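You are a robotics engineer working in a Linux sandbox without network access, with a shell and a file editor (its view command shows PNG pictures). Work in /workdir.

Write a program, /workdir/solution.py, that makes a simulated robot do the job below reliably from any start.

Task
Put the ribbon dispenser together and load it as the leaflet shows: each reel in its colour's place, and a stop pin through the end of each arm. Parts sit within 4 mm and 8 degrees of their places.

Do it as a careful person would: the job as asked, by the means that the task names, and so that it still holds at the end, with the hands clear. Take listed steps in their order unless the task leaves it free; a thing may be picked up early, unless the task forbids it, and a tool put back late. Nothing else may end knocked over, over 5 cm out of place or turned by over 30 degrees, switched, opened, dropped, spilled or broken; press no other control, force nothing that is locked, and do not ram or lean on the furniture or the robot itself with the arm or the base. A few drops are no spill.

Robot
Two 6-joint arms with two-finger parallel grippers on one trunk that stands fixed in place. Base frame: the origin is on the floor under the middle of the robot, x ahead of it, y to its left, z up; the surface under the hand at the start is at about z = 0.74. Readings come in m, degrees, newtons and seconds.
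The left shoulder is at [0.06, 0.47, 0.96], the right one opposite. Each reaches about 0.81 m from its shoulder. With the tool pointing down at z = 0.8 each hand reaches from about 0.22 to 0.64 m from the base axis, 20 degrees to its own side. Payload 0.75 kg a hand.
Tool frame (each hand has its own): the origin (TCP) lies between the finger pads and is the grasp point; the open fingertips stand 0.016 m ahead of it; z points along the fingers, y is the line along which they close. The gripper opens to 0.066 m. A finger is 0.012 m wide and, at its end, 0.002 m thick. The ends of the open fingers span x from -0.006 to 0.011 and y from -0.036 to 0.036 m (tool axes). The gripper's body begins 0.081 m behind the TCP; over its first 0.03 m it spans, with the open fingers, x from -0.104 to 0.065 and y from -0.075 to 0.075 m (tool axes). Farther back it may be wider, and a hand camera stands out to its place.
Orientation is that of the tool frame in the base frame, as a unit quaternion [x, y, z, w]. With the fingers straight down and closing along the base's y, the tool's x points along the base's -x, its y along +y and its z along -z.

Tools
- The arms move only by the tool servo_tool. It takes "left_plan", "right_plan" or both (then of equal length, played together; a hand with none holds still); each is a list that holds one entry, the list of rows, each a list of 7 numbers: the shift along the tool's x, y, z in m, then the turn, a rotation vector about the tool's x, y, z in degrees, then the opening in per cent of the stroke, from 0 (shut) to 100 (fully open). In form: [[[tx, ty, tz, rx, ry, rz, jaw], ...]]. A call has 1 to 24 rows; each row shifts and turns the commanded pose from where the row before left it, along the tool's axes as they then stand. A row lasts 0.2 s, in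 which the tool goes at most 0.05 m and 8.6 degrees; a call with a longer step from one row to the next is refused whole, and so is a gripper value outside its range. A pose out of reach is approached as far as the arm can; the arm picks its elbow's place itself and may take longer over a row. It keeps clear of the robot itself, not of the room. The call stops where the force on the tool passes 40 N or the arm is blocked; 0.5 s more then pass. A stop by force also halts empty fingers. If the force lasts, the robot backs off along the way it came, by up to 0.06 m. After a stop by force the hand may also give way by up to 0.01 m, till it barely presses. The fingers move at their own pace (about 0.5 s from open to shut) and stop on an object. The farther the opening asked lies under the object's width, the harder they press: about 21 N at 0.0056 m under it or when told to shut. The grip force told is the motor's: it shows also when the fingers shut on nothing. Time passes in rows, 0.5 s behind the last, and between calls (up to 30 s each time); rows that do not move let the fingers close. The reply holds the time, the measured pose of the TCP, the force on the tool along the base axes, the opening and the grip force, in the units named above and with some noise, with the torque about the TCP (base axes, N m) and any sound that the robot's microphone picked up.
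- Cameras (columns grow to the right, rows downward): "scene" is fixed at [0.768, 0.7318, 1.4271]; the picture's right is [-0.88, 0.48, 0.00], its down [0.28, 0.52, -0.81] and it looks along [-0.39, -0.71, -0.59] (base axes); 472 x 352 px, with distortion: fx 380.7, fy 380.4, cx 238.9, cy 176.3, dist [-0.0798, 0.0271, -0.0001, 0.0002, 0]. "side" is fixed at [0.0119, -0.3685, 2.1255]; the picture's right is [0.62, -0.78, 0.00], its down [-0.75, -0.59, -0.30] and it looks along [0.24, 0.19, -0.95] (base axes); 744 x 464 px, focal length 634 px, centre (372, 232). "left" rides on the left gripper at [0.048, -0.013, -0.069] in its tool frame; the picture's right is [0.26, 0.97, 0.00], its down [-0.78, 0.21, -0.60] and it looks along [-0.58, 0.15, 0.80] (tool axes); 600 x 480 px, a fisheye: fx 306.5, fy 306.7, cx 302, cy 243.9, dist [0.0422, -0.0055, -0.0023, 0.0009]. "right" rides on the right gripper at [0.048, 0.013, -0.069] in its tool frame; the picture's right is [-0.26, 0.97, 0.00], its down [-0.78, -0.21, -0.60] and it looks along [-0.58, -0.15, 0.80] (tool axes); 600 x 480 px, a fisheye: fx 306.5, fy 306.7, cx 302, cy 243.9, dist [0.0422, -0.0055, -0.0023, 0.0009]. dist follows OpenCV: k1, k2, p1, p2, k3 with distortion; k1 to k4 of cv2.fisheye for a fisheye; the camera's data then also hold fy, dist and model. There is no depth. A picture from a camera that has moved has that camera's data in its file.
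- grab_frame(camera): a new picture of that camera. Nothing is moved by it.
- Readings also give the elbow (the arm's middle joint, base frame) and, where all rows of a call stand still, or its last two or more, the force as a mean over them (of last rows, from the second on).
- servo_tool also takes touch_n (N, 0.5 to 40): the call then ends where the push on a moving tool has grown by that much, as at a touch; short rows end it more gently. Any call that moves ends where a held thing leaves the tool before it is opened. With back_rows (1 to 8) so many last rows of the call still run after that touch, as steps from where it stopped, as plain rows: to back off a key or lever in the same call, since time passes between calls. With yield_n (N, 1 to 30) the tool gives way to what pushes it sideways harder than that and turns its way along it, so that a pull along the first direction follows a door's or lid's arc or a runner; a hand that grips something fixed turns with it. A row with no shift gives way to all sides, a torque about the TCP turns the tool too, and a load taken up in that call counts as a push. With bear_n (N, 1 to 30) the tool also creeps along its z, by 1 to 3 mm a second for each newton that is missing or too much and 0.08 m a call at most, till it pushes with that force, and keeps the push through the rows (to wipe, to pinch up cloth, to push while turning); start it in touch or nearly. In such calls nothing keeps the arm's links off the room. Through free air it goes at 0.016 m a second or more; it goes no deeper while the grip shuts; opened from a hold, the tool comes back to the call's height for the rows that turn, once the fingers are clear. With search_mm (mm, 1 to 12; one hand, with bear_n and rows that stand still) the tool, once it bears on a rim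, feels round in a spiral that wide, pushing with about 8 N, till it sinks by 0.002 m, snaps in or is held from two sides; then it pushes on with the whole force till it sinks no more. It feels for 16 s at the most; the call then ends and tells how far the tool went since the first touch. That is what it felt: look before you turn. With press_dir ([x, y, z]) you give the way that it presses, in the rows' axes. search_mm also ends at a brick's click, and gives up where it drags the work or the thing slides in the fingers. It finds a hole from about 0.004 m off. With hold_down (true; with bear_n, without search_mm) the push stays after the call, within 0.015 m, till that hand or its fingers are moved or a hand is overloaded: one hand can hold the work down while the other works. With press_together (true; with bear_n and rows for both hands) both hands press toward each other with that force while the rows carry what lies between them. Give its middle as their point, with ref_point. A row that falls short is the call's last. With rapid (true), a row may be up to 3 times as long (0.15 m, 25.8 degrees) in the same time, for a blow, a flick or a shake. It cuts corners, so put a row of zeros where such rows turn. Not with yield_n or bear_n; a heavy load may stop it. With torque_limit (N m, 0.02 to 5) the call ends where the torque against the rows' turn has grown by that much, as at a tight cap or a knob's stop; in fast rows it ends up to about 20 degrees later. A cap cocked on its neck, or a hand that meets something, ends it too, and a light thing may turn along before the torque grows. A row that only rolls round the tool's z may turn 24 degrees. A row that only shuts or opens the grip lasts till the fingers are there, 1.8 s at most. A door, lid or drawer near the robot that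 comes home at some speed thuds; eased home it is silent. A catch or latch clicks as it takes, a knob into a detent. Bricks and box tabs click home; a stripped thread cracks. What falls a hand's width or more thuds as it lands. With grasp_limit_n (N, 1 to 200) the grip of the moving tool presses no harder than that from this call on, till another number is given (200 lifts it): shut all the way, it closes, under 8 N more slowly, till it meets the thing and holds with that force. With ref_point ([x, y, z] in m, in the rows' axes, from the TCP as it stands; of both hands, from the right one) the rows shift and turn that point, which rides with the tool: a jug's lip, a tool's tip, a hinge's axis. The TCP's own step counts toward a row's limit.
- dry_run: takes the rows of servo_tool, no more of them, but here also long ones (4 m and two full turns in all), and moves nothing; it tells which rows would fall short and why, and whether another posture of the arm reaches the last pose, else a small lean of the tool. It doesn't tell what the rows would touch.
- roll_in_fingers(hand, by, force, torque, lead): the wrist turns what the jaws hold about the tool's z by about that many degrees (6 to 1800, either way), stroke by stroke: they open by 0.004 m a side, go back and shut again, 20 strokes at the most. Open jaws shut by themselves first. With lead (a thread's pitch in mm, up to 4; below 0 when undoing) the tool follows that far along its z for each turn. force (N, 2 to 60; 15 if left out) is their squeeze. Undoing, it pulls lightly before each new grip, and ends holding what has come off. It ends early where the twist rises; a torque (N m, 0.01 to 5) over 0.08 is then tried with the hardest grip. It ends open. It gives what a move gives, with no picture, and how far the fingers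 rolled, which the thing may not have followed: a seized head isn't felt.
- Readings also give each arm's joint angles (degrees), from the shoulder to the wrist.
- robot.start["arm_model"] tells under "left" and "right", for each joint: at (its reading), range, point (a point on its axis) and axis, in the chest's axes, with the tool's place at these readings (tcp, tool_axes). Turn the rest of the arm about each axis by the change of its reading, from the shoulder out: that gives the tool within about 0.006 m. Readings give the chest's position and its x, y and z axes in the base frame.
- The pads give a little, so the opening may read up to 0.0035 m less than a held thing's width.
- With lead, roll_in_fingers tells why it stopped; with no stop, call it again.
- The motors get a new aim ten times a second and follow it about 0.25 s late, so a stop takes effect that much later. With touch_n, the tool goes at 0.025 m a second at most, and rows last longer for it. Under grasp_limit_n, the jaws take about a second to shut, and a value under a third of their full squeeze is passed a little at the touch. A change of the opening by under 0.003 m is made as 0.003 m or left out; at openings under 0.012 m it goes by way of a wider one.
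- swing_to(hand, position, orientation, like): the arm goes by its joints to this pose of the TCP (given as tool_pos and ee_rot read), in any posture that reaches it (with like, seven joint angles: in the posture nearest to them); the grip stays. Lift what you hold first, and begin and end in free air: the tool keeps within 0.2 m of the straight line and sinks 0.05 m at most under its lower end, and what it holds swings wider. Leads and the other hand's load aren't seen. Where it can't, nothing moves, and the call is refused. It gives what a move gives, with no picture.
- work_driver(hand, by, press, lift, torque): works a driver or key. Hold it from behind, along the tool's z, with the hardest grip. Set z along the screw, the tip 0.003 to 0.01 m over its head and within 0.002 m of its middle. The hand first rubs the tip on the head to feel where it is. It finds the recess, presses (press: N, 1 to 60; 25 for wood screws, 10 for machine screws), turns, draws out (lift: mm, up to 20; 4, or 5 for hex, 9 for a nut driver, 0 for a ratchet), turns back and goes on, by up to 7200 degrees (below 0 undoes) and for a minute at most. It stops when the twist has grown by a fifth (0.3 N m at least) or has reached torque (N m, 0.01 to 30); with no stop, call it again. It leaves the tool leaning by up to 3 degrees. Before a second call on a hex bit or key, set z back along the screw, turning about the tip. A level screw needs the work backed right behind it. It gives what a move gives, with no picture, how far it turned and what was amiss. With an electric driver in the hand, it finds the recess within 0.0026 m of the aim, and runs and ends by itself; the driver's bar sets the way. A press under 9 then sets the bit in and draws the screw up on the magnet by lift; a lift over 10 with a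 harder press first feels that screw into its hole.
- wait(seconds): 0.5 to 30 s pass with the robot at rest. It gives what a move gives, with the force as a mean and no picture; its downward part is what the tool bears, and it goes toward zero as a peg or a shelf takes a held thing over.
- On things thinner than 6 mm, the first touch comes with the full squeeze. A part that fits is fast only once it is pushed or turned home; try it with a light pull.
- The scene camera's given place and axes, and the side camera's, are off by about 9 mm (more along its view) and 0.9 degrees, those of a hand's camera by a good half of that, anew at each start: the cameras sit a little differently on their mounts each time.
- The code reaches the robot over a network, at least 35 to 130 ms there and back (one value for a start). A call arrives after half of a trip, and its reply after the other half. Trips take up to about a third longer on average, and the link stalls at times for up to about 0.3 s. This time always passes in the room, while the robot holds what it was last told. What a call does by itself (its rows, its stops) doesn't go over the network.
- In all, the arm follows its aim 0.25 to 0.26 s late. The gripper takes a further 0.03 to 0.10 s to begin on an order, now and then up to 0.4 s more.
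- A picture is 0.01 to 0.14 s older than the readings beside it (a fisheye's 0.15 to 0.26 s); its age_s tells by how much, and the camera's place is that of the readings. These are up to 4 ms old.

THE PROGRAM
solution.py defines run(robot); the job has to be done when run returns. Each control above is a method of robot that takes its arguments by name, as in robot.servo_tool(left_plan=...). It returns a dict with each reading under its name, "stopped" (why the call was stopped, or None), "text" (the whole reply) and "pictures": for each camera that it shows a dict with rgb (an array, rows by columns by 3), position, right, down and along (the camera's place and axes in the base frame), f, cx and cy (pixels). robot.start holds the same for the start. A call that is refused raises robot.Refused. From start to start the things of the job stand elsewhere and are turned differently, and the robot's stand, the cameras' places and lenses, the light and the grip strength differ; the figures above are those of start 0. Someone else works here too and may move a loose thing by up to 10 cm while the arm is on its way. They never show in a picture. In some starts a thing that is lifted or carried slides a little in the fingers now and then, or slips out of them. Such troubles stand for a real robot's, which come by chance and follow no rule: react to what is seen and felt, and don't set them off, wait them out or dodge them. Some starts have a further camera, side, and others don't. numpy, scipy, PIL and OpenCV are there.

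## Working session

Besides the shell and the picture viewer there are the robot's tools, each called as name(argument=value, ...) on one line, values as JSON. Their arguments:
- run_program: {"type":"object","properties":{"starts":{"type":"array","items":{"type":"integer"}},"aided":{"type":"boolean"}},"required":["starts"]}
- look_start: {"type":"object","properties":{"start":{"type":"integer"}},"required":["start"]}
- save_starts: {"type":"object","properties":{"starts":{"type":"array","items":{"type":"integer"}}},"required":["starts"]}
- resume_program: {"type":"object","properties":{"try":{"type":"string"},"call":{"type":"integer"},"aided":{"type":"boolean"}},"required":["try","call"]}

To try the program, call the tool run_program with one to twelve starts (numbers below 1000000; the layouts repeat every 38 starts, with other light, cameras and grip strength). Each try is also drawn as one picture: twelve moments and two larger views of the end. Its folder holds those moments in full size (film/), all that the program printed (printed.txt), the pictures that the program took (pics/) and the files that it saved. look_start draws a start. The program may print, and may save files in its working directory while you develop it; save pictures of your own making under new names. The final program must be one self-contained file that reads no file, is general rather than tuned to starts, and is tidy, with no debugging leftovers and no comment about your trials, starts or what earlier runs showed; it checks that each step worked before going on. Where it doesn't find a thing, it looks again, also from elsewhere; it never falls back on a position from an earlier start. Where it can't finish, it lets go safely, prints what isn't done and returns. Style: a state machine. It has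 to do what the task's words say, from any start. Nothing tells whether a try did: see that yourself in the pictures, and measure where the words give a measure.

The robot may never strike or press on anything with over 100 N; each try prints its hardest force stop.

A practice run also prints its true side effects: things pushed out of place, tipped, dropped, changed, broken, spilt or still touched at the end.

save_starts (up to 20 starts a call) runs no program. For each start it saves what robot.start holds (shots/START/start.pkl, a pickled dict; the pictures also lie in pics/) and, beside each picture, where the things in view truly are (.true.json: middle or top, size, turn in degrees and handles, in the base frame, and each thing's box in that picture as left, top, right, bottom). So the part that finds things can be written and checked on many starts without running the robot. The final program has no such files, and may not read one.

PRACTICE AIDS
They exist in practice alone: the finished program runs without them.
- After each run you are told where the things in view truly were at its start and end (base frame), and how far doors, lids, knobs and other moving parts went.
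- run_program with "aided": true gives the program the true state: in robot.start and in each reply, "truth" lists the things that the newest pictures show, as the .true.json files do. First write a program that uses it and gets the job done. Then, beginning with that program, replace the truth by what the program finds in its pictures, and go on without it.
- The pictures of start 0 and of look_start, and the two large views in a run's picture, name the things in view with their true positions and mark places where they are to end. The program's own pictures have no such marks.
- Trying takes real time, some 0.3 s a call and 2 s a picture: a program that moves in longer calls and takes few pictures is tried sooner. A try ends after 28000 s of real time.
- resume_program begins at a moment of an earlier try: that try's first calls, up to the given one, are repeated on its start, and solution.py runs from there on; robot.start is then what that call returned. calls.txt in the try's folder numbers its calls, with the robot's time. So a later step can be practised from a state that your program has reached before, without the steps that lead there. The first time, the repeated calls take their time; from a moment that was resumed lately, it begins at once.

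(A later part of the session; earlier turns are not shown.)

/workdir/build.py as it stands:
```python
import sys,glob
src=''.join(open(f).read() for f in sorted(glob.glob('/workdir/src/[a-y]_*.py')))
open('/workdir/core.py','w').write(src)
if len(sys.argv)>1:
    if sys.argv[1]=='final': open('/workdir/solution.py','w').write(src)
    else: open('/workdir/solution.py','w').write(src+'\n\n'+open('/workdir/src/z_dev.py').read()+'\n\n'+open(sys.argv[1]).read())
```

View /workdir/v/a.png

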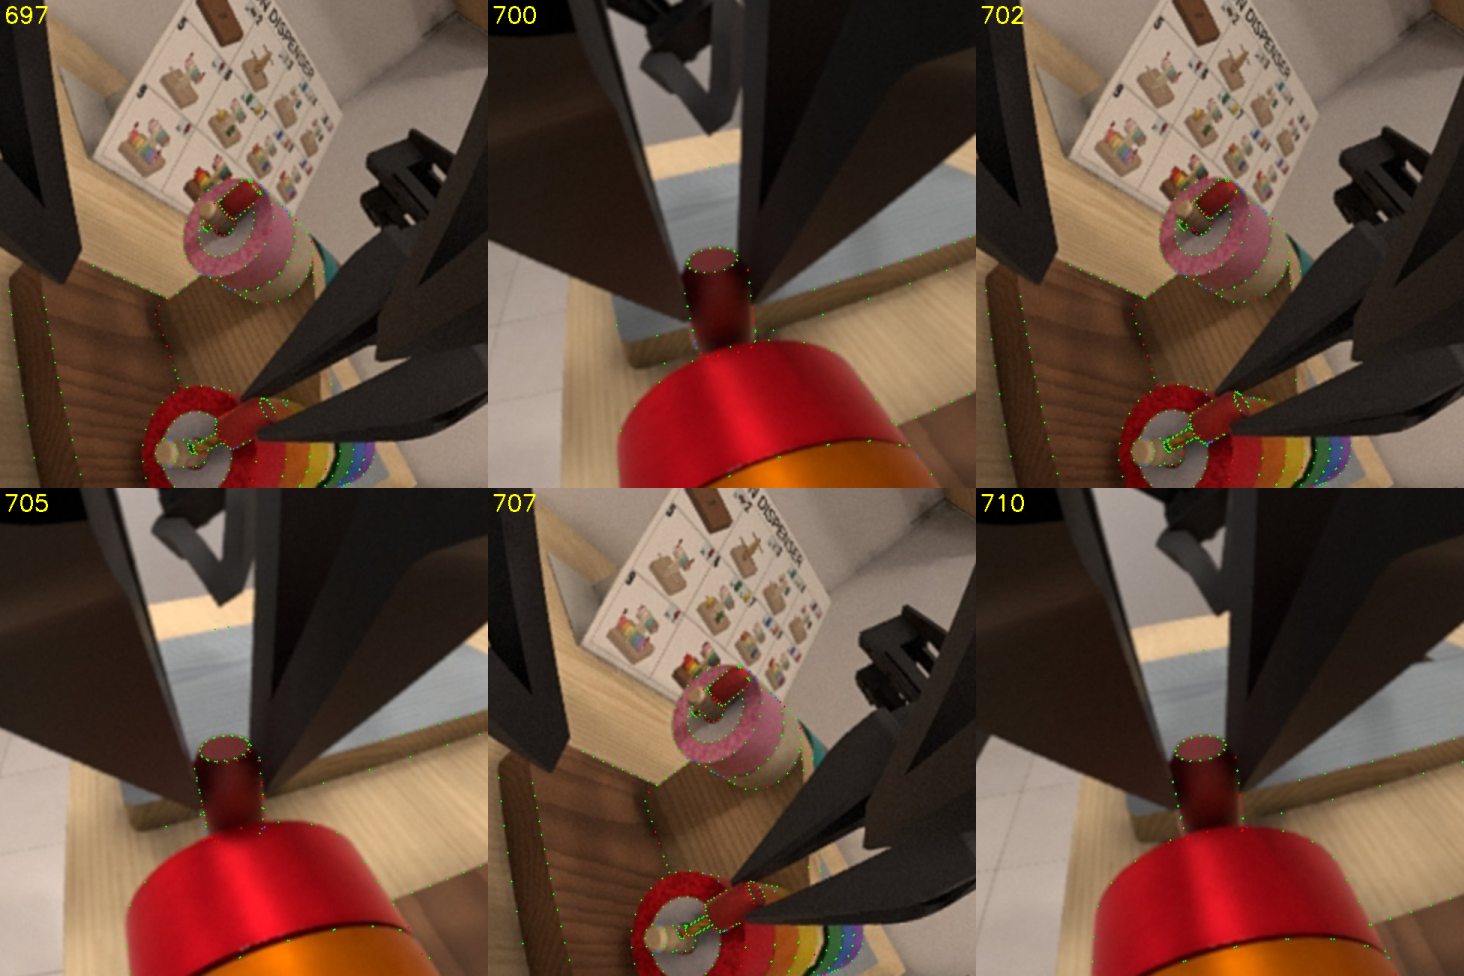

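run_program(starts=[20,4,6,7,9,11,12,13,16,17])

```text
start 20: the program crashed; ended at 0 s after 0 calls; force stops 0; side effects: none; picture: runs/037_start20/film.png
truly, at the start (base frame, m): dispenser foot middle [0.628, 0.1, 0.754], turned -3.0 degrees; dispenser upright middle [0.591, 0.366, 0.81], turned -83.0 degrees; ribbon reel middle [0.471, 0.439, 0.77], turned -83.0 degrees; ribbon reel middle [0.407, -0.371, 0.77], turned -90.0 degrees; ribbon reel middle [0.377, 0.327, 0.77], turned 106.0 degrees; ribbon reel middle [0.491, -0.371, 0.77], turned -90.0 degrees; ribbon reel middle [0.408, 0.258, 0.77], turned -83.0 degrees; ribbon reel middle [0.407, -0.199, 0.77], turned -90.0 degrees; ribbon reel middle [0.388, 0.429, 0.77], turned -83.0 degrees; ribbon reel middle [0.491, 0.268, 0.77], turned -83.0 degrees; ribbon reel middle [0.407, -0.285, 0.77], turned -90.0 degrees; ribbon reel middle [0.491, -0.199, 0.77], turned -90.0 degrees; stop pin middle [0.63, -0.21, 0.761], turned -90.0 degrees; stop pin middle [0.63, -0.26, 0.761], turned -90.0 degrees; stop pin middle [0.63, -0.31, 0.761], turned -90.0 degrees; stop pin middle [0.63, -0.36, 0.761], turned -90.0 degrees
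truly, at the end (base frame, m): dispenser foot middle [0.628, 0.1, 0.754], turned -3.0 degrees; dispenser upright middle [0.591, 0.366, 0.81], turned -83.0 degrees; ribbon reel middle [0.471, 0.439, 0.77], turned -83.0 degrees; ribbon reel middle [0.407, -0.371, 0.77], turned -90.0 degrees; ribbon reel middle [0.377, 0.327, 0.77], turned 106.0 degrees; ribbon reel middle [0.491, -0.371, 0.77], turned -90.0 degrees; ribbon reel middle [0.408, 0.258, 0.77], turned -83.0 degrees; ribbon reel middle [0.407, -0.199, 0.77], turned -90.0 degrees; ribbon reel middle [0.388, 0.429, 0.77], turned -83.0 degrees; ribbon reel middle [0.491, 0.268, 0.77], turned -83.0 degrees; ribbon reel middle [0.407, -0.285, 0.77], turned -90.0 degrees; ribbon reel middle [0.491, -0.199, 0.77], turned -90.0 degrees; stop pin middle [0.63, -0.21, 0.761], turned -90.0 degrees; stop pin middle [0.63, -0.26, 0.761], turned -90.0 degrees; stop pin middle [0.63, -0.31, 0.761], turned -90.0 degrees; stop pin middle [0.63, -0.36, 0.761], turned -90.0 degrees
Traceback (most recent call last):
  File "solution.py", line 2207, in run
    name,_,side,_=STEPS[job.step]; pin=job.part(name); socket=job.socket()
                                       ~~~~~~~~^^^^^^
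  File "solution.py", line 1589, in part
    raise Trouble(f'the {name} has not been found')
<run_path>.Trouble: the cream has not been found

start 4: the program crashed; ended at 0 s after 0 calls; force stops 0; side effects: none; picture: runs/037_start4/film.png
truly, at the start (base frame, m): dispenser foot middle [0.489, -0.058, 0.754], turned -10.0 degrees; dispenser upright middle [0.541, 0.263, 0.81], turned -87.0 degrees; ribbon reel middle [0.426, 0.344, 0.77], turned -87.0 degrees; ribbon reel middle [0.364, -0.463, 0.77], turned -91.0 degrees; ribbon reel middle [0.347, 0.253, 0.77], turned -87.0 degrees; ribbon reel middle [0.448, -0.464, 0.77], turned -91.0 degrees; ribbon reel middle [0.351, 0.167, 0.77], turned -87.0 degrees; ribbon reel middle [0.368, -0.291, 0.77], turned -91.0 degrees; ribbon reel middle [0.342, 0.339, 0.77], turned -87.0 degrees; ribbon reel middle [0.435, 0.172, 0.77], turned -87.0 degrees; ribbon reel middle [0.422, -0.377, 0.77], turned 64.0 degrees; ribbon reel middle [0.452, -0.292, 0.77], turned -91.0 degrees; stop pin middle [0.591, -0.307, 0.761], turned -91.0 degrees; stop pin middle [0.59, -0.357, 0.761], turned -91.0 degrees; stop pin middle [0.589, -0.407, 0.761], turned -91.0 degrees; stop pin middle [0.587, -0.456, 0.761], turned -91.0 degrees
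truly, at the end (base frame, m): dispenser foot middle [0.489, -0.058, 0.754], turned -10.0 degrees; dispenser upright middle [0.541, 0.263, 0.81], turned -87.0 degrees; ribbon reel middle [0.426, 0.344, 0.77], turned -87.0 degrees; ribbon reel middle [0.364, -0.463, 0.77], turned -91.0 degrees; ribbon reel middle [0.347, 0.253, 0.77], turned -87.0 degrees; ribbon reel middle [0.448, -0.464, 0.77], turned -91.0 degrees; ribbon reel middle [0.351, 0.167, 0.77], turned -87.0 degrees; ribbon reel middle [0.368, -0.291, 0.77], turned -91.0 degrees; ribbon reel middle [0.342, 0.339, 0.77], turned -87.0 degrees; ribbon reel middle [0.435, 0.172, 0.77], turned -87.0 degrees; ribbon reel middle [0.422, -0.377, 0.77], turned 64.0 degrees; ribbon reel middle [0.452, -0.292, 0.77], turned -91.0 degrees; stop pin middle [0.591, -0.307, 0.761], turned -91.0 degrees; stop pin middle [0.59, -0.357, 0.761], turned -91.0 degrees; stop pin middle [0.589, -0.407, 0.761], turned -91.0 degrees; stop pin middle [0.587, -0.456, 0.761], turned -91.0 degrees
Traceback (most recent call last):
  File "solution.py", line 2207, in run
    name,_,side,_=STEPS[job.step]; pin=job.part(name); socket=job.socket()
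                                       ~~~~~~~~^^^^^^
  File "solution.py", line 1589, in part
    raise Trouble(f'the {name} has not been found')
<run_path>.Trouble: the cream has not been found

start 6: the program crashed; ended at 0 s after 0 calls; force stops 0; side effects: none; picture: runs/037_start6/film.png
truly, at the start (base frame, m): dispenser foot middle [0.557, -0.001, 0.754], turned -171.0 degrees; dispenser upright middle [0.507, 0.279, 0.81], turned -90.0 degrees; ribbon reel middle [0.397, 0.365, 0.77], turned -90.0 degrees; ribbon reel middle [0.324, -0.471, 0.77], turned -88.0 degrees; ribbon reel middle [0.313, 0.278, 0.77], turned -90.0 degrees; ribbon reel middle [0.408, -0.469, 0.77], turned -88.0 degrees; ribbon reel middle [0.313, 0.192, 0.77], turned -90.0 degrees; ribbon reel middle [0.319, -0.299, 0.77], turned -88.0 degrees; ribbon reel middle [0.313, 0.364, 0.77], turned -90.0 degrees; ribbon reel middle [0.397, 0.193, 0.77], turned -90.0 degrees; ribbon reel middle [0.377, -0.391, 0.77], turned -23.0 degrees; ribbon reel middle [0.403, -0.297, 0.77], turned -88.0 degrees; stop pin middle [0.542, -0.303, 0.761], turned -88.0 degrees; stop pin middle [0.544, -0.353, 0.761], turned -88.0 degrees; stop pin middle [0.545, -0.403, 0.761], turned -88.0 degrees; stop pin middle [0.547, -0.453, 0.761], turned -88.0 degrees
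truly, at the end (base frame, m): dispenser foot middle [0.557, -0.001, 0.754], turned -171.0 degrees; dispenser upright middle [0.507, 0.279, 0.81], turned -90.0 degrees; ribbon reel middle [0.397, 0.365, 0.77], turned -90.0 degrees; ribbon reel middle [0.324, -0.471, 0.77], turned -88.0 degrees; ribbon reel middle [0.313, 0.278, 0.77], turned -90.0 degrees; ribbon reel middle [0.408, -0.469, 0.77], turned -88.0 degrees; ribbon reel middle [0.313, 0.192, 0.77], turned -90.0 degrees; ribbon reel middle [0.319, -0.299, 0.77], turned -88.0 degrees; ribbon reel middle [0.313, 0.364, 0.77], turned -90.0 degrees; ribbon reel middle [0.397, 0.193, 0.77], turned -90.0 degrees; ribbon reel middle [0.377, -0.391, 0.77], turned -23.0 degrees; ribbon reel middle [0.403, -0.297, 0.77], turned -88.0 degrees; stop pin middle [0.542, -0.303, 0.761], turned -88.0 degrees; stop pin middle [0.544, -0.353, 0.761], turned -88.0 degrees; stop pin middle [0.545, -0.403, 0.761], turned -88.0 degrees; stop pin middle [0.547, -0.453, 0.761], turned -88.0 degrees
Traceback (most recent call last):
  File "solution.py", line 2207, in run
    name,_,side,_=STEPS[job.step]; pin=job.part(name); socket=job.socket()
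                                       ~~~~~~~~^^^^^^
  File "solution.py", line 1589, in part
    raise Trouble(f'the {name} has not been found')
<run_path>.Trouble: the cream has not been found

start 7: the program crashed; ended at 0 s after 0 calls; force stops 0; side effects: none; picture: runs/037_start7/film.png
truly, at the start (base frame, m): dispenser foot middle [0.457, 0.042, 0.754], turned -167.0 degrees; dispenser upright middle [0.493, 0.36, 0.81], turned -91.0 degrees; ribbon reel middle [0.385, 0.449, 0.77], turned -91.0 degrees; ribbon reel middle [0.299, -0.33, 0.77], turned -97.0 degrees; ribbon reel middle [0.299, 0.364, 0.77], turned -91.0 degrees; ribbon reel middle [0.382, -0.34, 0.77], turned -97.0 degrees; ribbon reel middle [0.297, 0.278, 0.77], turned -91.0 degrees; ribbon reel middle [0.321, -0.159, 0.77], turned -97.0 degrees; ribbon reel middle [0.301, 0.45, 0.77], turned -91.0 degrees; ribbon reel middle [0.381, 0.277, 0.77], turned -91.0 degrees; ribbon reel middle [0.402, -0.265, 0.77], turned -150.0 degrees; ribbon reel middle [0.404, -0.17, 0.77], turned -97.0 degrees; stop pin middle [0.541, -0.198, 0.761], turned -97.0 degrees; stop pin middle [0.534, -0.248, 0.761], turned -97.0 degrees; stop pin middle [0.528, -0.297, 0.761], turned -97.0 degrees; stop pin middle [0.522, -0.347, 0.761], turned -97.0 degrees
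truly, at the end (base frame, m): dispenser foot middle [0.457, 0.042, 0.754], turned -167.0 degrees; dispenser upright middle [0.493, 0.36, 0.81], turned -91.0 degrees; ribbon reel middle [0.385, 0.449, 0.77], turned -91.0 degrees; ribbon reel middle [0.299, -0.33, 0.77], turned -97.0 degrees; ribbon reel middle [0.299, 0.364, 0.77], turned -91.0 degrees; ribbon reel middle [0.382, -0.34, 0.77], turned -97.0 degrees; ribbon reel middle [0.297, 0.278, 0.77], turned -91.0 degrees; ribbon reel middle [0.321, -0.159, 0.77], turned -97.0 degrees; ribbon reel middle [0.301, 0.45, 0.77], turned -91.0 degrees; ribbon reel middle [0.381, 0.277, 0.77], turned -91.0 degrees; ribbon reel middle [0.402, -0.265, 0.77], turned -150.0 degrees; ribbon reel middle [0.404, -0.17, 0.77], turned -97.0 degrees; stop pin middle [0.541, -0.198, 0.761], turned -97.0 degrees; stop pin middle [0.534, -0.248, 0.761], turned -97.0 degrees; stop pin middle [0.528, -0.297, 0.761], turned -97.0 degrees; stop pin middle [0.522, -0.347, 0.761], turned -97.0 degrees
Traceback (most recent call last):
  File "solution.py", line 2207, in run
    name,_,side,_=STEPS[job.step]; pin=job.part(name); socket=job.socket()
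                                       ~~~~~~~~^^^^^^
  File "solution.py", line 1589, in part
    raise Trouble(f'the {name} has not been found')
<run_path>.Trouble: the cream has not been found

start 9: the program crashed; ended at 0 s after 0 calls; force stops 0; side effects: none; picture: runs/037_start9/film.png
truly, at the start (base frame, m): dispenser foot middle [0.439, 0.035, 0.754], turned 161.0 degrees; dispenser upright middle [0.489, 0.306, 0.81], turned -87.0 degrees; ribbon reel middle [0.375, 0.386, 0.77], turned -87.0 degrees; ribbon reel middle [0.307, -0.421, 0.77], turned -90.0 degrees; ribbon reel middle [0.325, 0.295, 0.77], turned 159.0 degrees; ribbon reel middle [0.391, -0.421, 0.77], turned -90.0 degrees; ribbon reel middle [0.299, 0.211, 0.77], turned -87.0 degrees; ribbon reel middle [0.307, -0.249, 0.77], turned -90.0 degrees; ribbon reel middle [0.291, 0.382, 0.77], turned -87.0 degrees; ribbon reel middle [0.383, 0.215, 0.77], turned -87.0 degrees; ribbon reel middle [0.355, -0.334, 0.77], turned -55.0 degrees; ribbon reel middle [0.391, -0.249, 0.77], turned -90.0 degrees; stop pin middle [0.53, -0.26, 0.761], turned -90.0 degrees; stop pin middle [0.53, -0.31, 0.761], turned -90.0 degrees; stop pin middle [0.53, -0.36, 0.761], turned -90.0 degrees; stop pin middle [0.53, -0.41, 0.761], turned -90.0 degrees
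truly, at the end (base frame, m): dispenser foot middle [0.439, 0.035, 0.754], turned 161.0 degrees; dispenser upright middle [0.489, 0.306, 0.81], turned -87.0 degrees; ribbon reel middle [0.375, 0.386, 0.77], turned -87.0 degrees; ribbon reel middle [0.307, -0.421, 0.77], turned -90.0 degrees; ribbon reel middle [0.325, 0.295, 0.77], turned 159.0 degrees; ribbon reel middle [0.391, -0.421, 0.77], turned -90.0 degrees; ribbon reel middle [0.299, 0.211, 0.77], turned -87.0 degrees; ribbon reel middle [0.307, -0.249, 0.77], turned -90.0 degrees; ribbon reel middle [0.291, 0.382, 0.77], turned -87.0 degrees; ribbon reel middle [0.383, 0.215, 0.77], turned -87.0 degrees; ribbon reel middle [0.355, -0.334, 0.77], turned -55.0 degrees; ribbon reel middle [0.391, -0.249, 0.77], turned -90.0 degrees; stop pin middle [0.53, -0.26, 0.761], turned -90.0 degrees; stop pin middle [0.53, -0.31, 0.761], turned -90.0 degrees; stop pin middle [0.53, -0.36, 0.761], turned -90.0 degrees; stop pin middle [0.53, -0.41, 0.761], turned -90.0 degrees
Traceback (most recent call last):
  File "solution.py", line 2207, in run
    name,_,side,_=STEPS[job.step]; pin=job.part(name); socket=job.socket()
                                       ~~~~~~~~^^^^^^
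  File "solution.py", line 1589, in part
    raise Trouble(f'the {name} has not been found')
<run_path>.Trouble: the cream has not been found

start 11: the program crashed; ended at 0 s after 0 calls; force stops 0; side effects: none; picture: runs/037_start11/film.png
truly, at the start (base frame, m): dispenser foot middle [0.468, 0.046, 0.754], turned -8.0 degrees; dispenser upright middle [0.498, 0.348, 0.81], turned -89.0 degrees; ribbon reel middle [0.387, 0.432, 0.77], turned -89.0 degrees; ribbon reel middle [0.307, -0.371, 0.77], turned -90.0 degrees; ribbon reel middle [0.263, 0.34, 0.767], turned -51.0 degrees; ribbon reel middle [0.391, -0.371, 0.77], turned -90.0 degrees; ribbon reel middle [0.305, 0.259, 0.77], turned -89.0 degrees; ribbon reel middle [0.307, -0.199, 0.77], turned -90.0 degrees; ribbon reel middle [0.303, 0.431, 0.77], turned -89.0 degrees; ribbon reel middle [0.389, 0.26, 0.77], turned -89.0 degrees; ribbon reel middle [0.419, -0.286, 0.77], turned 101.0 degrees; ribbon reel middle [0.391, -0.199, 0.77], turned -90.0 degrees; stop pin middle [0.53, -0.21, 0.761], turned -90.0 degrees; stop pin middle [0.53, -0.26, 0.761], turned -90.0 degrees; stop pin middle [0.53, -0.31, 0.761], turned -90.0 degrees; stop pin middle [0.53, -0.36, 0.761], turned -90.0 degrees
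truly, at the end (base frame, m): dispenser foot middle [0.468, 0.046, 0.754], turned -8.0 degrees; dispenser upright middle [0.498, 0.348, 0.81], turned -89.0 degrees; ribbon reel middle [0.387, 0.432, 0.77], turned -89.0 degrees; ribbon reel middle [0.307, -0.371, 0.77], turned -90.0 degrees; ribbon reel middle [0.263, 0.34, 0.767], turned -51.0 degrees; ribbon reel middle [0.391, -0.371, 0.77], turned -90.0 degrees; ribbon reel middle [0.305, 0.259, 0.77], turned -89.0 degrees; ribbon reel middle [0.307, -0.199, 0.77], turned -90.0 degrees; ribbon reel middle [0.303, 0.431, 0.77], turned -89.0 degrees; ribbon reel middle [0.389, 0.26, 0.77], turned -89.0 degrees; ribbon reel middle [0.419, -0.286, 0.77], turned 101.0 degrees; ribbon reel middle [0.391, -0.199, 0.77], turned -90.0 degrees; stop pin middle [0.53, -0.21, 0.761], turned -90.0 degrees; stop pin middle [0.53, -0.26, 0.761], turned -90.0 degrees; stop pin middle [0.53, -0.31, 0.761], turned -90.0 degrees; stop pin middle [0.53, -0.36, 0.761], turned -90.0 degrees
Traceback (most recent call last):
  File "solution.py", line 2207, in run
    name,_,side,_=STEPS[job.step]; pin=job.part(name); socket=job.socket()
                                       ~~~~~~~~^^^^^^
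  File "solution.py", line 1589, in part
    raise Trouble(f'the {name} has not been found')
<run_path>.Trouble: the cream has not been found

start 12: the program crashed; ended at 0 s after 0 calls; force stops 0; side effects: none; picture: runs/037_start12/film.png
truly, at the start (base frame, m): dispenser foot middle [0.508, -0.1, 0.754], turned -59.0 degrees; dispenser upright middle [0.542, 0.247, 0.81], turned -89.0 degrees; ribbon reel middle [0.43, 0.331, 0.77], turned -89.0 degrees; ribbon reel middle [0.348, -0.462, 0.77], turned -92.0 degrees; ribbon reel middle [0.322, 0.256, 0.77], turned 105.0 degrees; ribbon reel middle [0.432, -0.466, 0.771], turned -92.0 degrees; ribbon reel middle [0.35, 0.157, 0.77], turned -89.0 degrees; ribbon reel middle [0.356, -0.291, 0.77], turned -92.0 degrees; ribbon reel middle [0.346, 0.329, 0.77], turned -89.0 degrees; ribbon reel middle [0.434, 0.159, 0.77], turned -89.0 degrees; ribbon reel middle [0.38, -0.378, 0.77], turned 109.0 degrees; ribbon reel middle [0.44, -0.294, 0.77], turned -92.0 degrees; stop pin middle [0.578, -0.311, 0.761], turned -92.0 degrees; stop pin middle [0.576, -0.361, 0.761], turned -92.0 degrees; stop pin middle [0.574, -0.411, 0.761], turned -92.0 degrees; stop pin middle [0.572, -0.461, 0.761], turned -92.0 degrees
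truly, at the end (base frame, m): dispenser foot middle [0.508, -0.1, 0.754], turned -59.0 degrees; dispenser upright middle [0.542, 0.247, 0.81], turned -89.0 degrees; ribbon reel middle [0.43, 0.331, 0.77], turned -89.0 degrees; ribbon reel middle [0.348, -0.462, 0.77], turned -92.0 degrees; ribbon reel middle [0.322, 0.256, 0.77], turned 105.0 degrees; ribbon reel middle [0.432, -0.466, 0.771], turned -92.0 degrees; ribbon reel middle [0.35, 0.157, 0.77], turned -89.0 degrees; ribbon reel middle [0.356, -0.291, 0.77], turned -92.0 degrees; ribbon reel middle [0.346, 0.329, 0.77], turned -89.0 degrees; ribbon reel middle [0.434, 0.159, 0.77], turned -89.0 degrees; ribbon reel middle [0.38, -0.378, 0.77], turned 109.0 degrees; ribbon reel middle [0.44, -0.294, 0.77], turned -92.0 degrees; stop pin middle [0.578, -0.311, 0.761], turned -92.0 degrees; stop pin middle [0.576, -0.361, 0.761], turned -92.0 degrees; stop pin middle [0.574, -0.411, 0.761], turned -92.0 degrees; stop pin middle [0.572, -0.461, 0.761], turned -92.0 degrees
Traceback (most recent call last):
  File "solution.py", line 2207, in run
    name,_,side,_=STEPS[job.step]; pin=job.part(name); socket=job.socket()
                                       ~~~~~~~~^^^^^^
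  File "solution.py", line 1589, in part
    raise Trouble(f'the {name} has not been found')
<run_path>.Trouble: the cream has not been found

start 13: the program crashed; ended at 0 s after 0 calls; force stops 0; side effects: none; picture: runs/037_start13/film.png
truly, at the start (base frame, m): dispenser foot middle [0.471, 0.067, 0.754], turned -69.0 degrees; dispenser upright middle [0.496, 0.372, 0.81], turned -91.0 degrees; ribbon reel middle [0.387, 0.46, 0.77], turned -91.0 degrees; ribbon reel middle [0.323, -0.396, 0.77], turned -82.0 degrees; ribbon reel middle [0.302, 0.375, 0.77], turned -91.0 degrees; ribbon reel middle [0.406, -0.385, 0.771], turned -82.0 degrees; ribbon reel middle [0.3, 0.289, 0.77], turned -91.0 degrees; ribbon reel middle [0.299, -0.226, 0.77], turned -82.0 degrees; ribbon reel middle [0.303, 0.461, 0.77], turned -91.0 degrees; ribbon reel middle [0.384, 0.288, 0.77], turned -91.0 degrees; ribbon reel middle [0.46, -0.302, 0.77], turned -94.0 degrees; ribbon reel middle [0.383, -0.215, 0.77], turned -82.0 degrees; stop pin middle [0.522, -0.206, 0.761], turned -82.0 degrees; stop pin middle [0.529, -0.256, 0.761], turned -82.0 degrees; stop pin middle [0.535, -0.305, 0.761], turned -82.0 degrees; stop pin middle [0.542, -0.355, 0.761], turned -82.0 degrees
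truly, at the end (base frame, m): dispenser foot middle [0.471, 0.067, 0.754], turned -69.0 degrees; dispenser upright middle [0.496, 0.372, 0.81], turned -91.0 degrees; ribbon reel middle [0.387, 0.46, 0.77], turned -91.0 degrees; ribbon reel middle [0.323, -0.396, 0.77], turned -82.0 degrees; ribbon reel middle [0.302, 0.375, 0.77], turned -91.0 degrees; ribbon reel middle [0.406, -0.385, 0.771], turned -82.0 degrees; ribbon reel middle [0.3, 0.289, 0.77], turned -91.0 degrees; ribbon reel middle [0.299, -0.226, 0.77], turned -82.0 degrees; ribbon reel middle [0.303, 0.461, 0.77], turned -91.0 degrees; ribbon reel middle [0.384, 0.288, 0.77], turned -91.0 degrees; ribbon reel middle [0.46, -0.302, 0.77], turned -94.0 degrees; ribbon reel middle [0.383, -0.215, 0.77], turned -82.0 degrees; stop pin middle [0.522, -0.206, 0.761], turned -82.0 degrees; stop pin middle [0.529, -0.256, 0.761], turned -82.0 degrees; stop pin middle [0.535, -0.305, 0.761], turned -82.0 degrees; stop pin middle [0.542, -0.355, 0.761], turned -82.0 degrees
Traceback (most recent call last):
  File "solution.py", line 2207, in run
    name,_,side,_=STEPS[job.step]; pin=job.part(name); socket=job.socket()
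                                       ~~~~~~~~^^^^^^
  File "solution.py", line 1589, in part
    raise Trouble(f'the {name} has not been found')
<run_path>.Trouble: the cream has not been found

start 16: the program crashed; ended at 0 s after 0 calls; force stops 0; side effects: none; picture: runs/037_start16/film.png
truly, at the start (base frame, m): dispenser foot middle [0.484, 0.075, 0.754], turned -180.0 degrees; dispenser upright middle [0.589, 0.272, 0.806], turned -11.0 degrees; ribbon reel middle [0.404, 0.432, 0.77], turned -97.0 degrees; ribbon reel middle [0.312, -0.358, 0.77], turned -92.0 degrees; ribbon reel middle [0.31, 0.358, 0.77], turned -97.0 degrees; ribbon reel middle [0.396, -0.361, 0.771], turned -92.0 degrees; ribbon reel middle [0.299, 0.272, 0.77], turned -97.0 degrees; ribbon reel middle [0.317, -0.186, 0.77], turned -92.0 degrees; ribbon reel middle [0.321, 0.443, 0.77], turned -97.0 degrees; ribbon reel middle [0.383, 0.262, 0.77], turned -97.0 degrees; ribbon reel middle [0.362, -0.276, 0.77], turned 0.0 degrees; ribbon reel middle [0.401, -0.189, 0.77], turned -92.0 degrees; stop pin middle [0.54, -0.205, 0.761], turned -92.0 degrees; stop pin middle [0.538, -0.255, 0.761], turned -92.0 degrees; stop pin middle [0.537, -0.305, 0.761], turned -92.0 degrees; stop pin middle [0.535, -0.355, 0.761], turned -92.0 degrees
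truly, at the end (base frame, m): dispenser foot middle [0.484, 0.075, 0.754], turned -180.0 degrees; dispenser upright middle [0.589, 0.272, 0.806], turned -11.0 degrees; ribbon reel middle [0.404, 0.432, 0.77], turned -97.0 degrees; ribbon reel middle [0.312, -0.358, 0.77], turned -92.0 degrees; ribbon reel middle [0.31, 0.358, 0.77], turned -97.0 degrees; ribbon reel middle [0.396, -0.361, 0.771], turned -92.0 degrees; ribbon reel middle [0.299, 0.272, 0.77], turned -97.0 degrees; ribbon reel middle [0.317, -0.186, 0.77], turned -92.0 degrees; ribbon reel middle [0.321, 0.443, 0.77], turned -97.0 degrees; ribbon reel middle [0.383, 0.262, 0.77], turned -97.0 degrees; ribbon reel middle [0.362, -0.276, 0.77], turned 0.0 degrees; ribbon reel middle [0.401, -0.189, 0.77], turned -92.0 degrees; stop pin middle [0.54, -0.205, 0.761], turned -92.0 degrees; stop pin middle [0.538, -0.255, 0.761], turned -92.0 degrees; stop pin middle [0.537, -0.305, 0.761], turned -92.0 degrees; stop pin middle [0.535, -0.355, 0.761], turned -92.0 degrees
Traceback (most recent call last):
  File "solution.py", line 2207, in run
    name,_,side,_=STEPS[job.step]; pin=job.part(name); socket=job.socket()
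                                       ~~~~~~~~^^^^^^
  File "solution.py", line 1589, in part
    raise Trouble(f'the {name} has not been found')
<run_path>.Trouble: the cream has not been found

start 17: the program crashed; ended at 0 s after 0 calls; force stops 0; side effects: none; picture: runs/037_start17/film.png
truly, at the start (base frame, m): dispenser foot middle [0.459, 0.014, 0.754], turned -166.0 degrees; dispenser upright middle [0.594, 0.261, 0.806], turned 172.0 degrees; ribbon reel middle [0.382, 0.424, 0.77], turned -89.0 degrees; ribbon reel middle [0.296, -0.362, 0.77], turned -90.0 degrees; ribbon reel middle [0.3, 0.336, 0.77], turned -89.0 degrees; ribbon reel middle [0.38, -0.362, 0.771], turned -90.0 degrees; ribbon reel middle [0.302, 0.25, 0.77], turned -89.0 degrees; ribbon reel middle [0.296, -0.19, 0.77], turned -90.0 degrees; ribbon reel middle [0.298, 0.422, 0.77], turned -89.0 degrees; ribbon reel middle [0.386, 0.252, 0.77], turned -89.0 degrees; ribbon reel middle [0.319, -0.274, 0.77], turned 50.0 degrees; ribbon reel middle [0.38, -0.19, 0.77], turned -90.0 degrees; stop pin middle [0.519, -0.202, 0.761], turned -90.0 degrees; stop pin middle [0.519, -0.252, 0.761], turned -90.0 degrees; stop pin middle [0.519, -0.302, 0.761], turned -90.0 degrees; stop pin middle [0.519, -0.352, 0.761], turned -90.0 degrees
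truly, at the end (base frame, m): dispenser foot middle [0.459, 0.014, 0.754], turned -166.0 degrees; dispenser upright middle [0.594, 0.261, 0.806], turned 172.0 degrees; ribbon reel middle [0.382, 0.424, 0.77], turned -89.0 degrees; ribbon reel middle [0.296, -0.362, 0.77], turned -90.0 degrees; ribbon reel middle [0.3, 0.336, 0.77], turned -89.0 degrees; ribbon reel middle [0.38, -0.362, 0.771], turned -90.0 degrees; ribbon reel middle [0.302, 0.25, 0.77], turned -89.0 degrees; ribbon reel middle [0.296, -0.19, 0.77], turned -90.0 degrees; ribbon reel middle [0.298, 0.422, 0.77], turned -89.0 degrees; ribbon reel middle [0.386, 0.252, 0.77], turned -89.0 degrees; ribbon reel middle [0.319, -0.274, 0.77], turned 50.0 degrees; ribbon reel middle [0.38, -0.19, 0.77], turned -90.0 degrees; stop pin middle [0.519, -0.202, 0.761], turned -90.0 degrees; stop pin middle [0.519, -0.252, 0.761], turned -90.0 degrees; stop pin middle [0.519, -0.302, 0.761], turned -90.0 degrees; stop pin middle [0.519, -0.352, 0.761], turned -90.0 degrees
Traceback (most recent call last):
  File "solution.py", line 2207, in run
    name,_,side,_=STEPS[job.step]; pin=job.part(name); socket=job.socket()
                                       ~~~~~~~~^^^^^^
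  File "solution.py", line 1589, in part
    raise Trouble(f'the {name} has not been found')
<run_path>.Trouble: the cream has not been found
```

```bash
cd /workdir; cat ed.py; grep -n "cost in\|slab_under" src/e_finding.py
```

```text
def sub(f,a,b):
    f='/workdir/src/'+f if not f.startswith('/') and f[1]=='_' else f
    s=open(f).read(); assert s.count(a)==1,(f,a[:60],s.count(a)); open(f,'w').write(s.replace(a,b))
def cut(f,a,b,new):
    f='/workdir/src/'+f; s=open(f).read(); assert s.count(a)==1,(f,a[:60],s.count(a)); i=s.index(a); j=len(s) if b is None else s.index(b,i+1)
    open(f,'w').write(s[:i]+new+s[j:])
219:            if near or not names or self.slab_under(point) is not self.named.get('right board', False):
255:        for mm, degrees, cost in ((0.1, 0.1, 0), (2, 1.5, 0.1), (6, 5, 0.19), (12, 12, 0.25)):
```

```bash
cd /workdir; python3 - <<'E'
s=open('e_tmp.py').read().replace("'src/","'")
i=s.index("sub('e_finding.py'"); j=s.index("cut('e_finding.py'")
open('e_tmp.py','w').write(s[:i]+s[j:])
E
python3 e_tmp.py && python3 build.py exp.py && python3 -c "import solution" && tail -3 solution.py && grep -c "def check_loads\|def slab_under\|yield miss" solution.py; python3 -m pyflakes solution.py 2>&1 | head
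```

```text
def run(robot):
    job=load(robot); drive(job)
3
python3.13: No module named pyflakes
```

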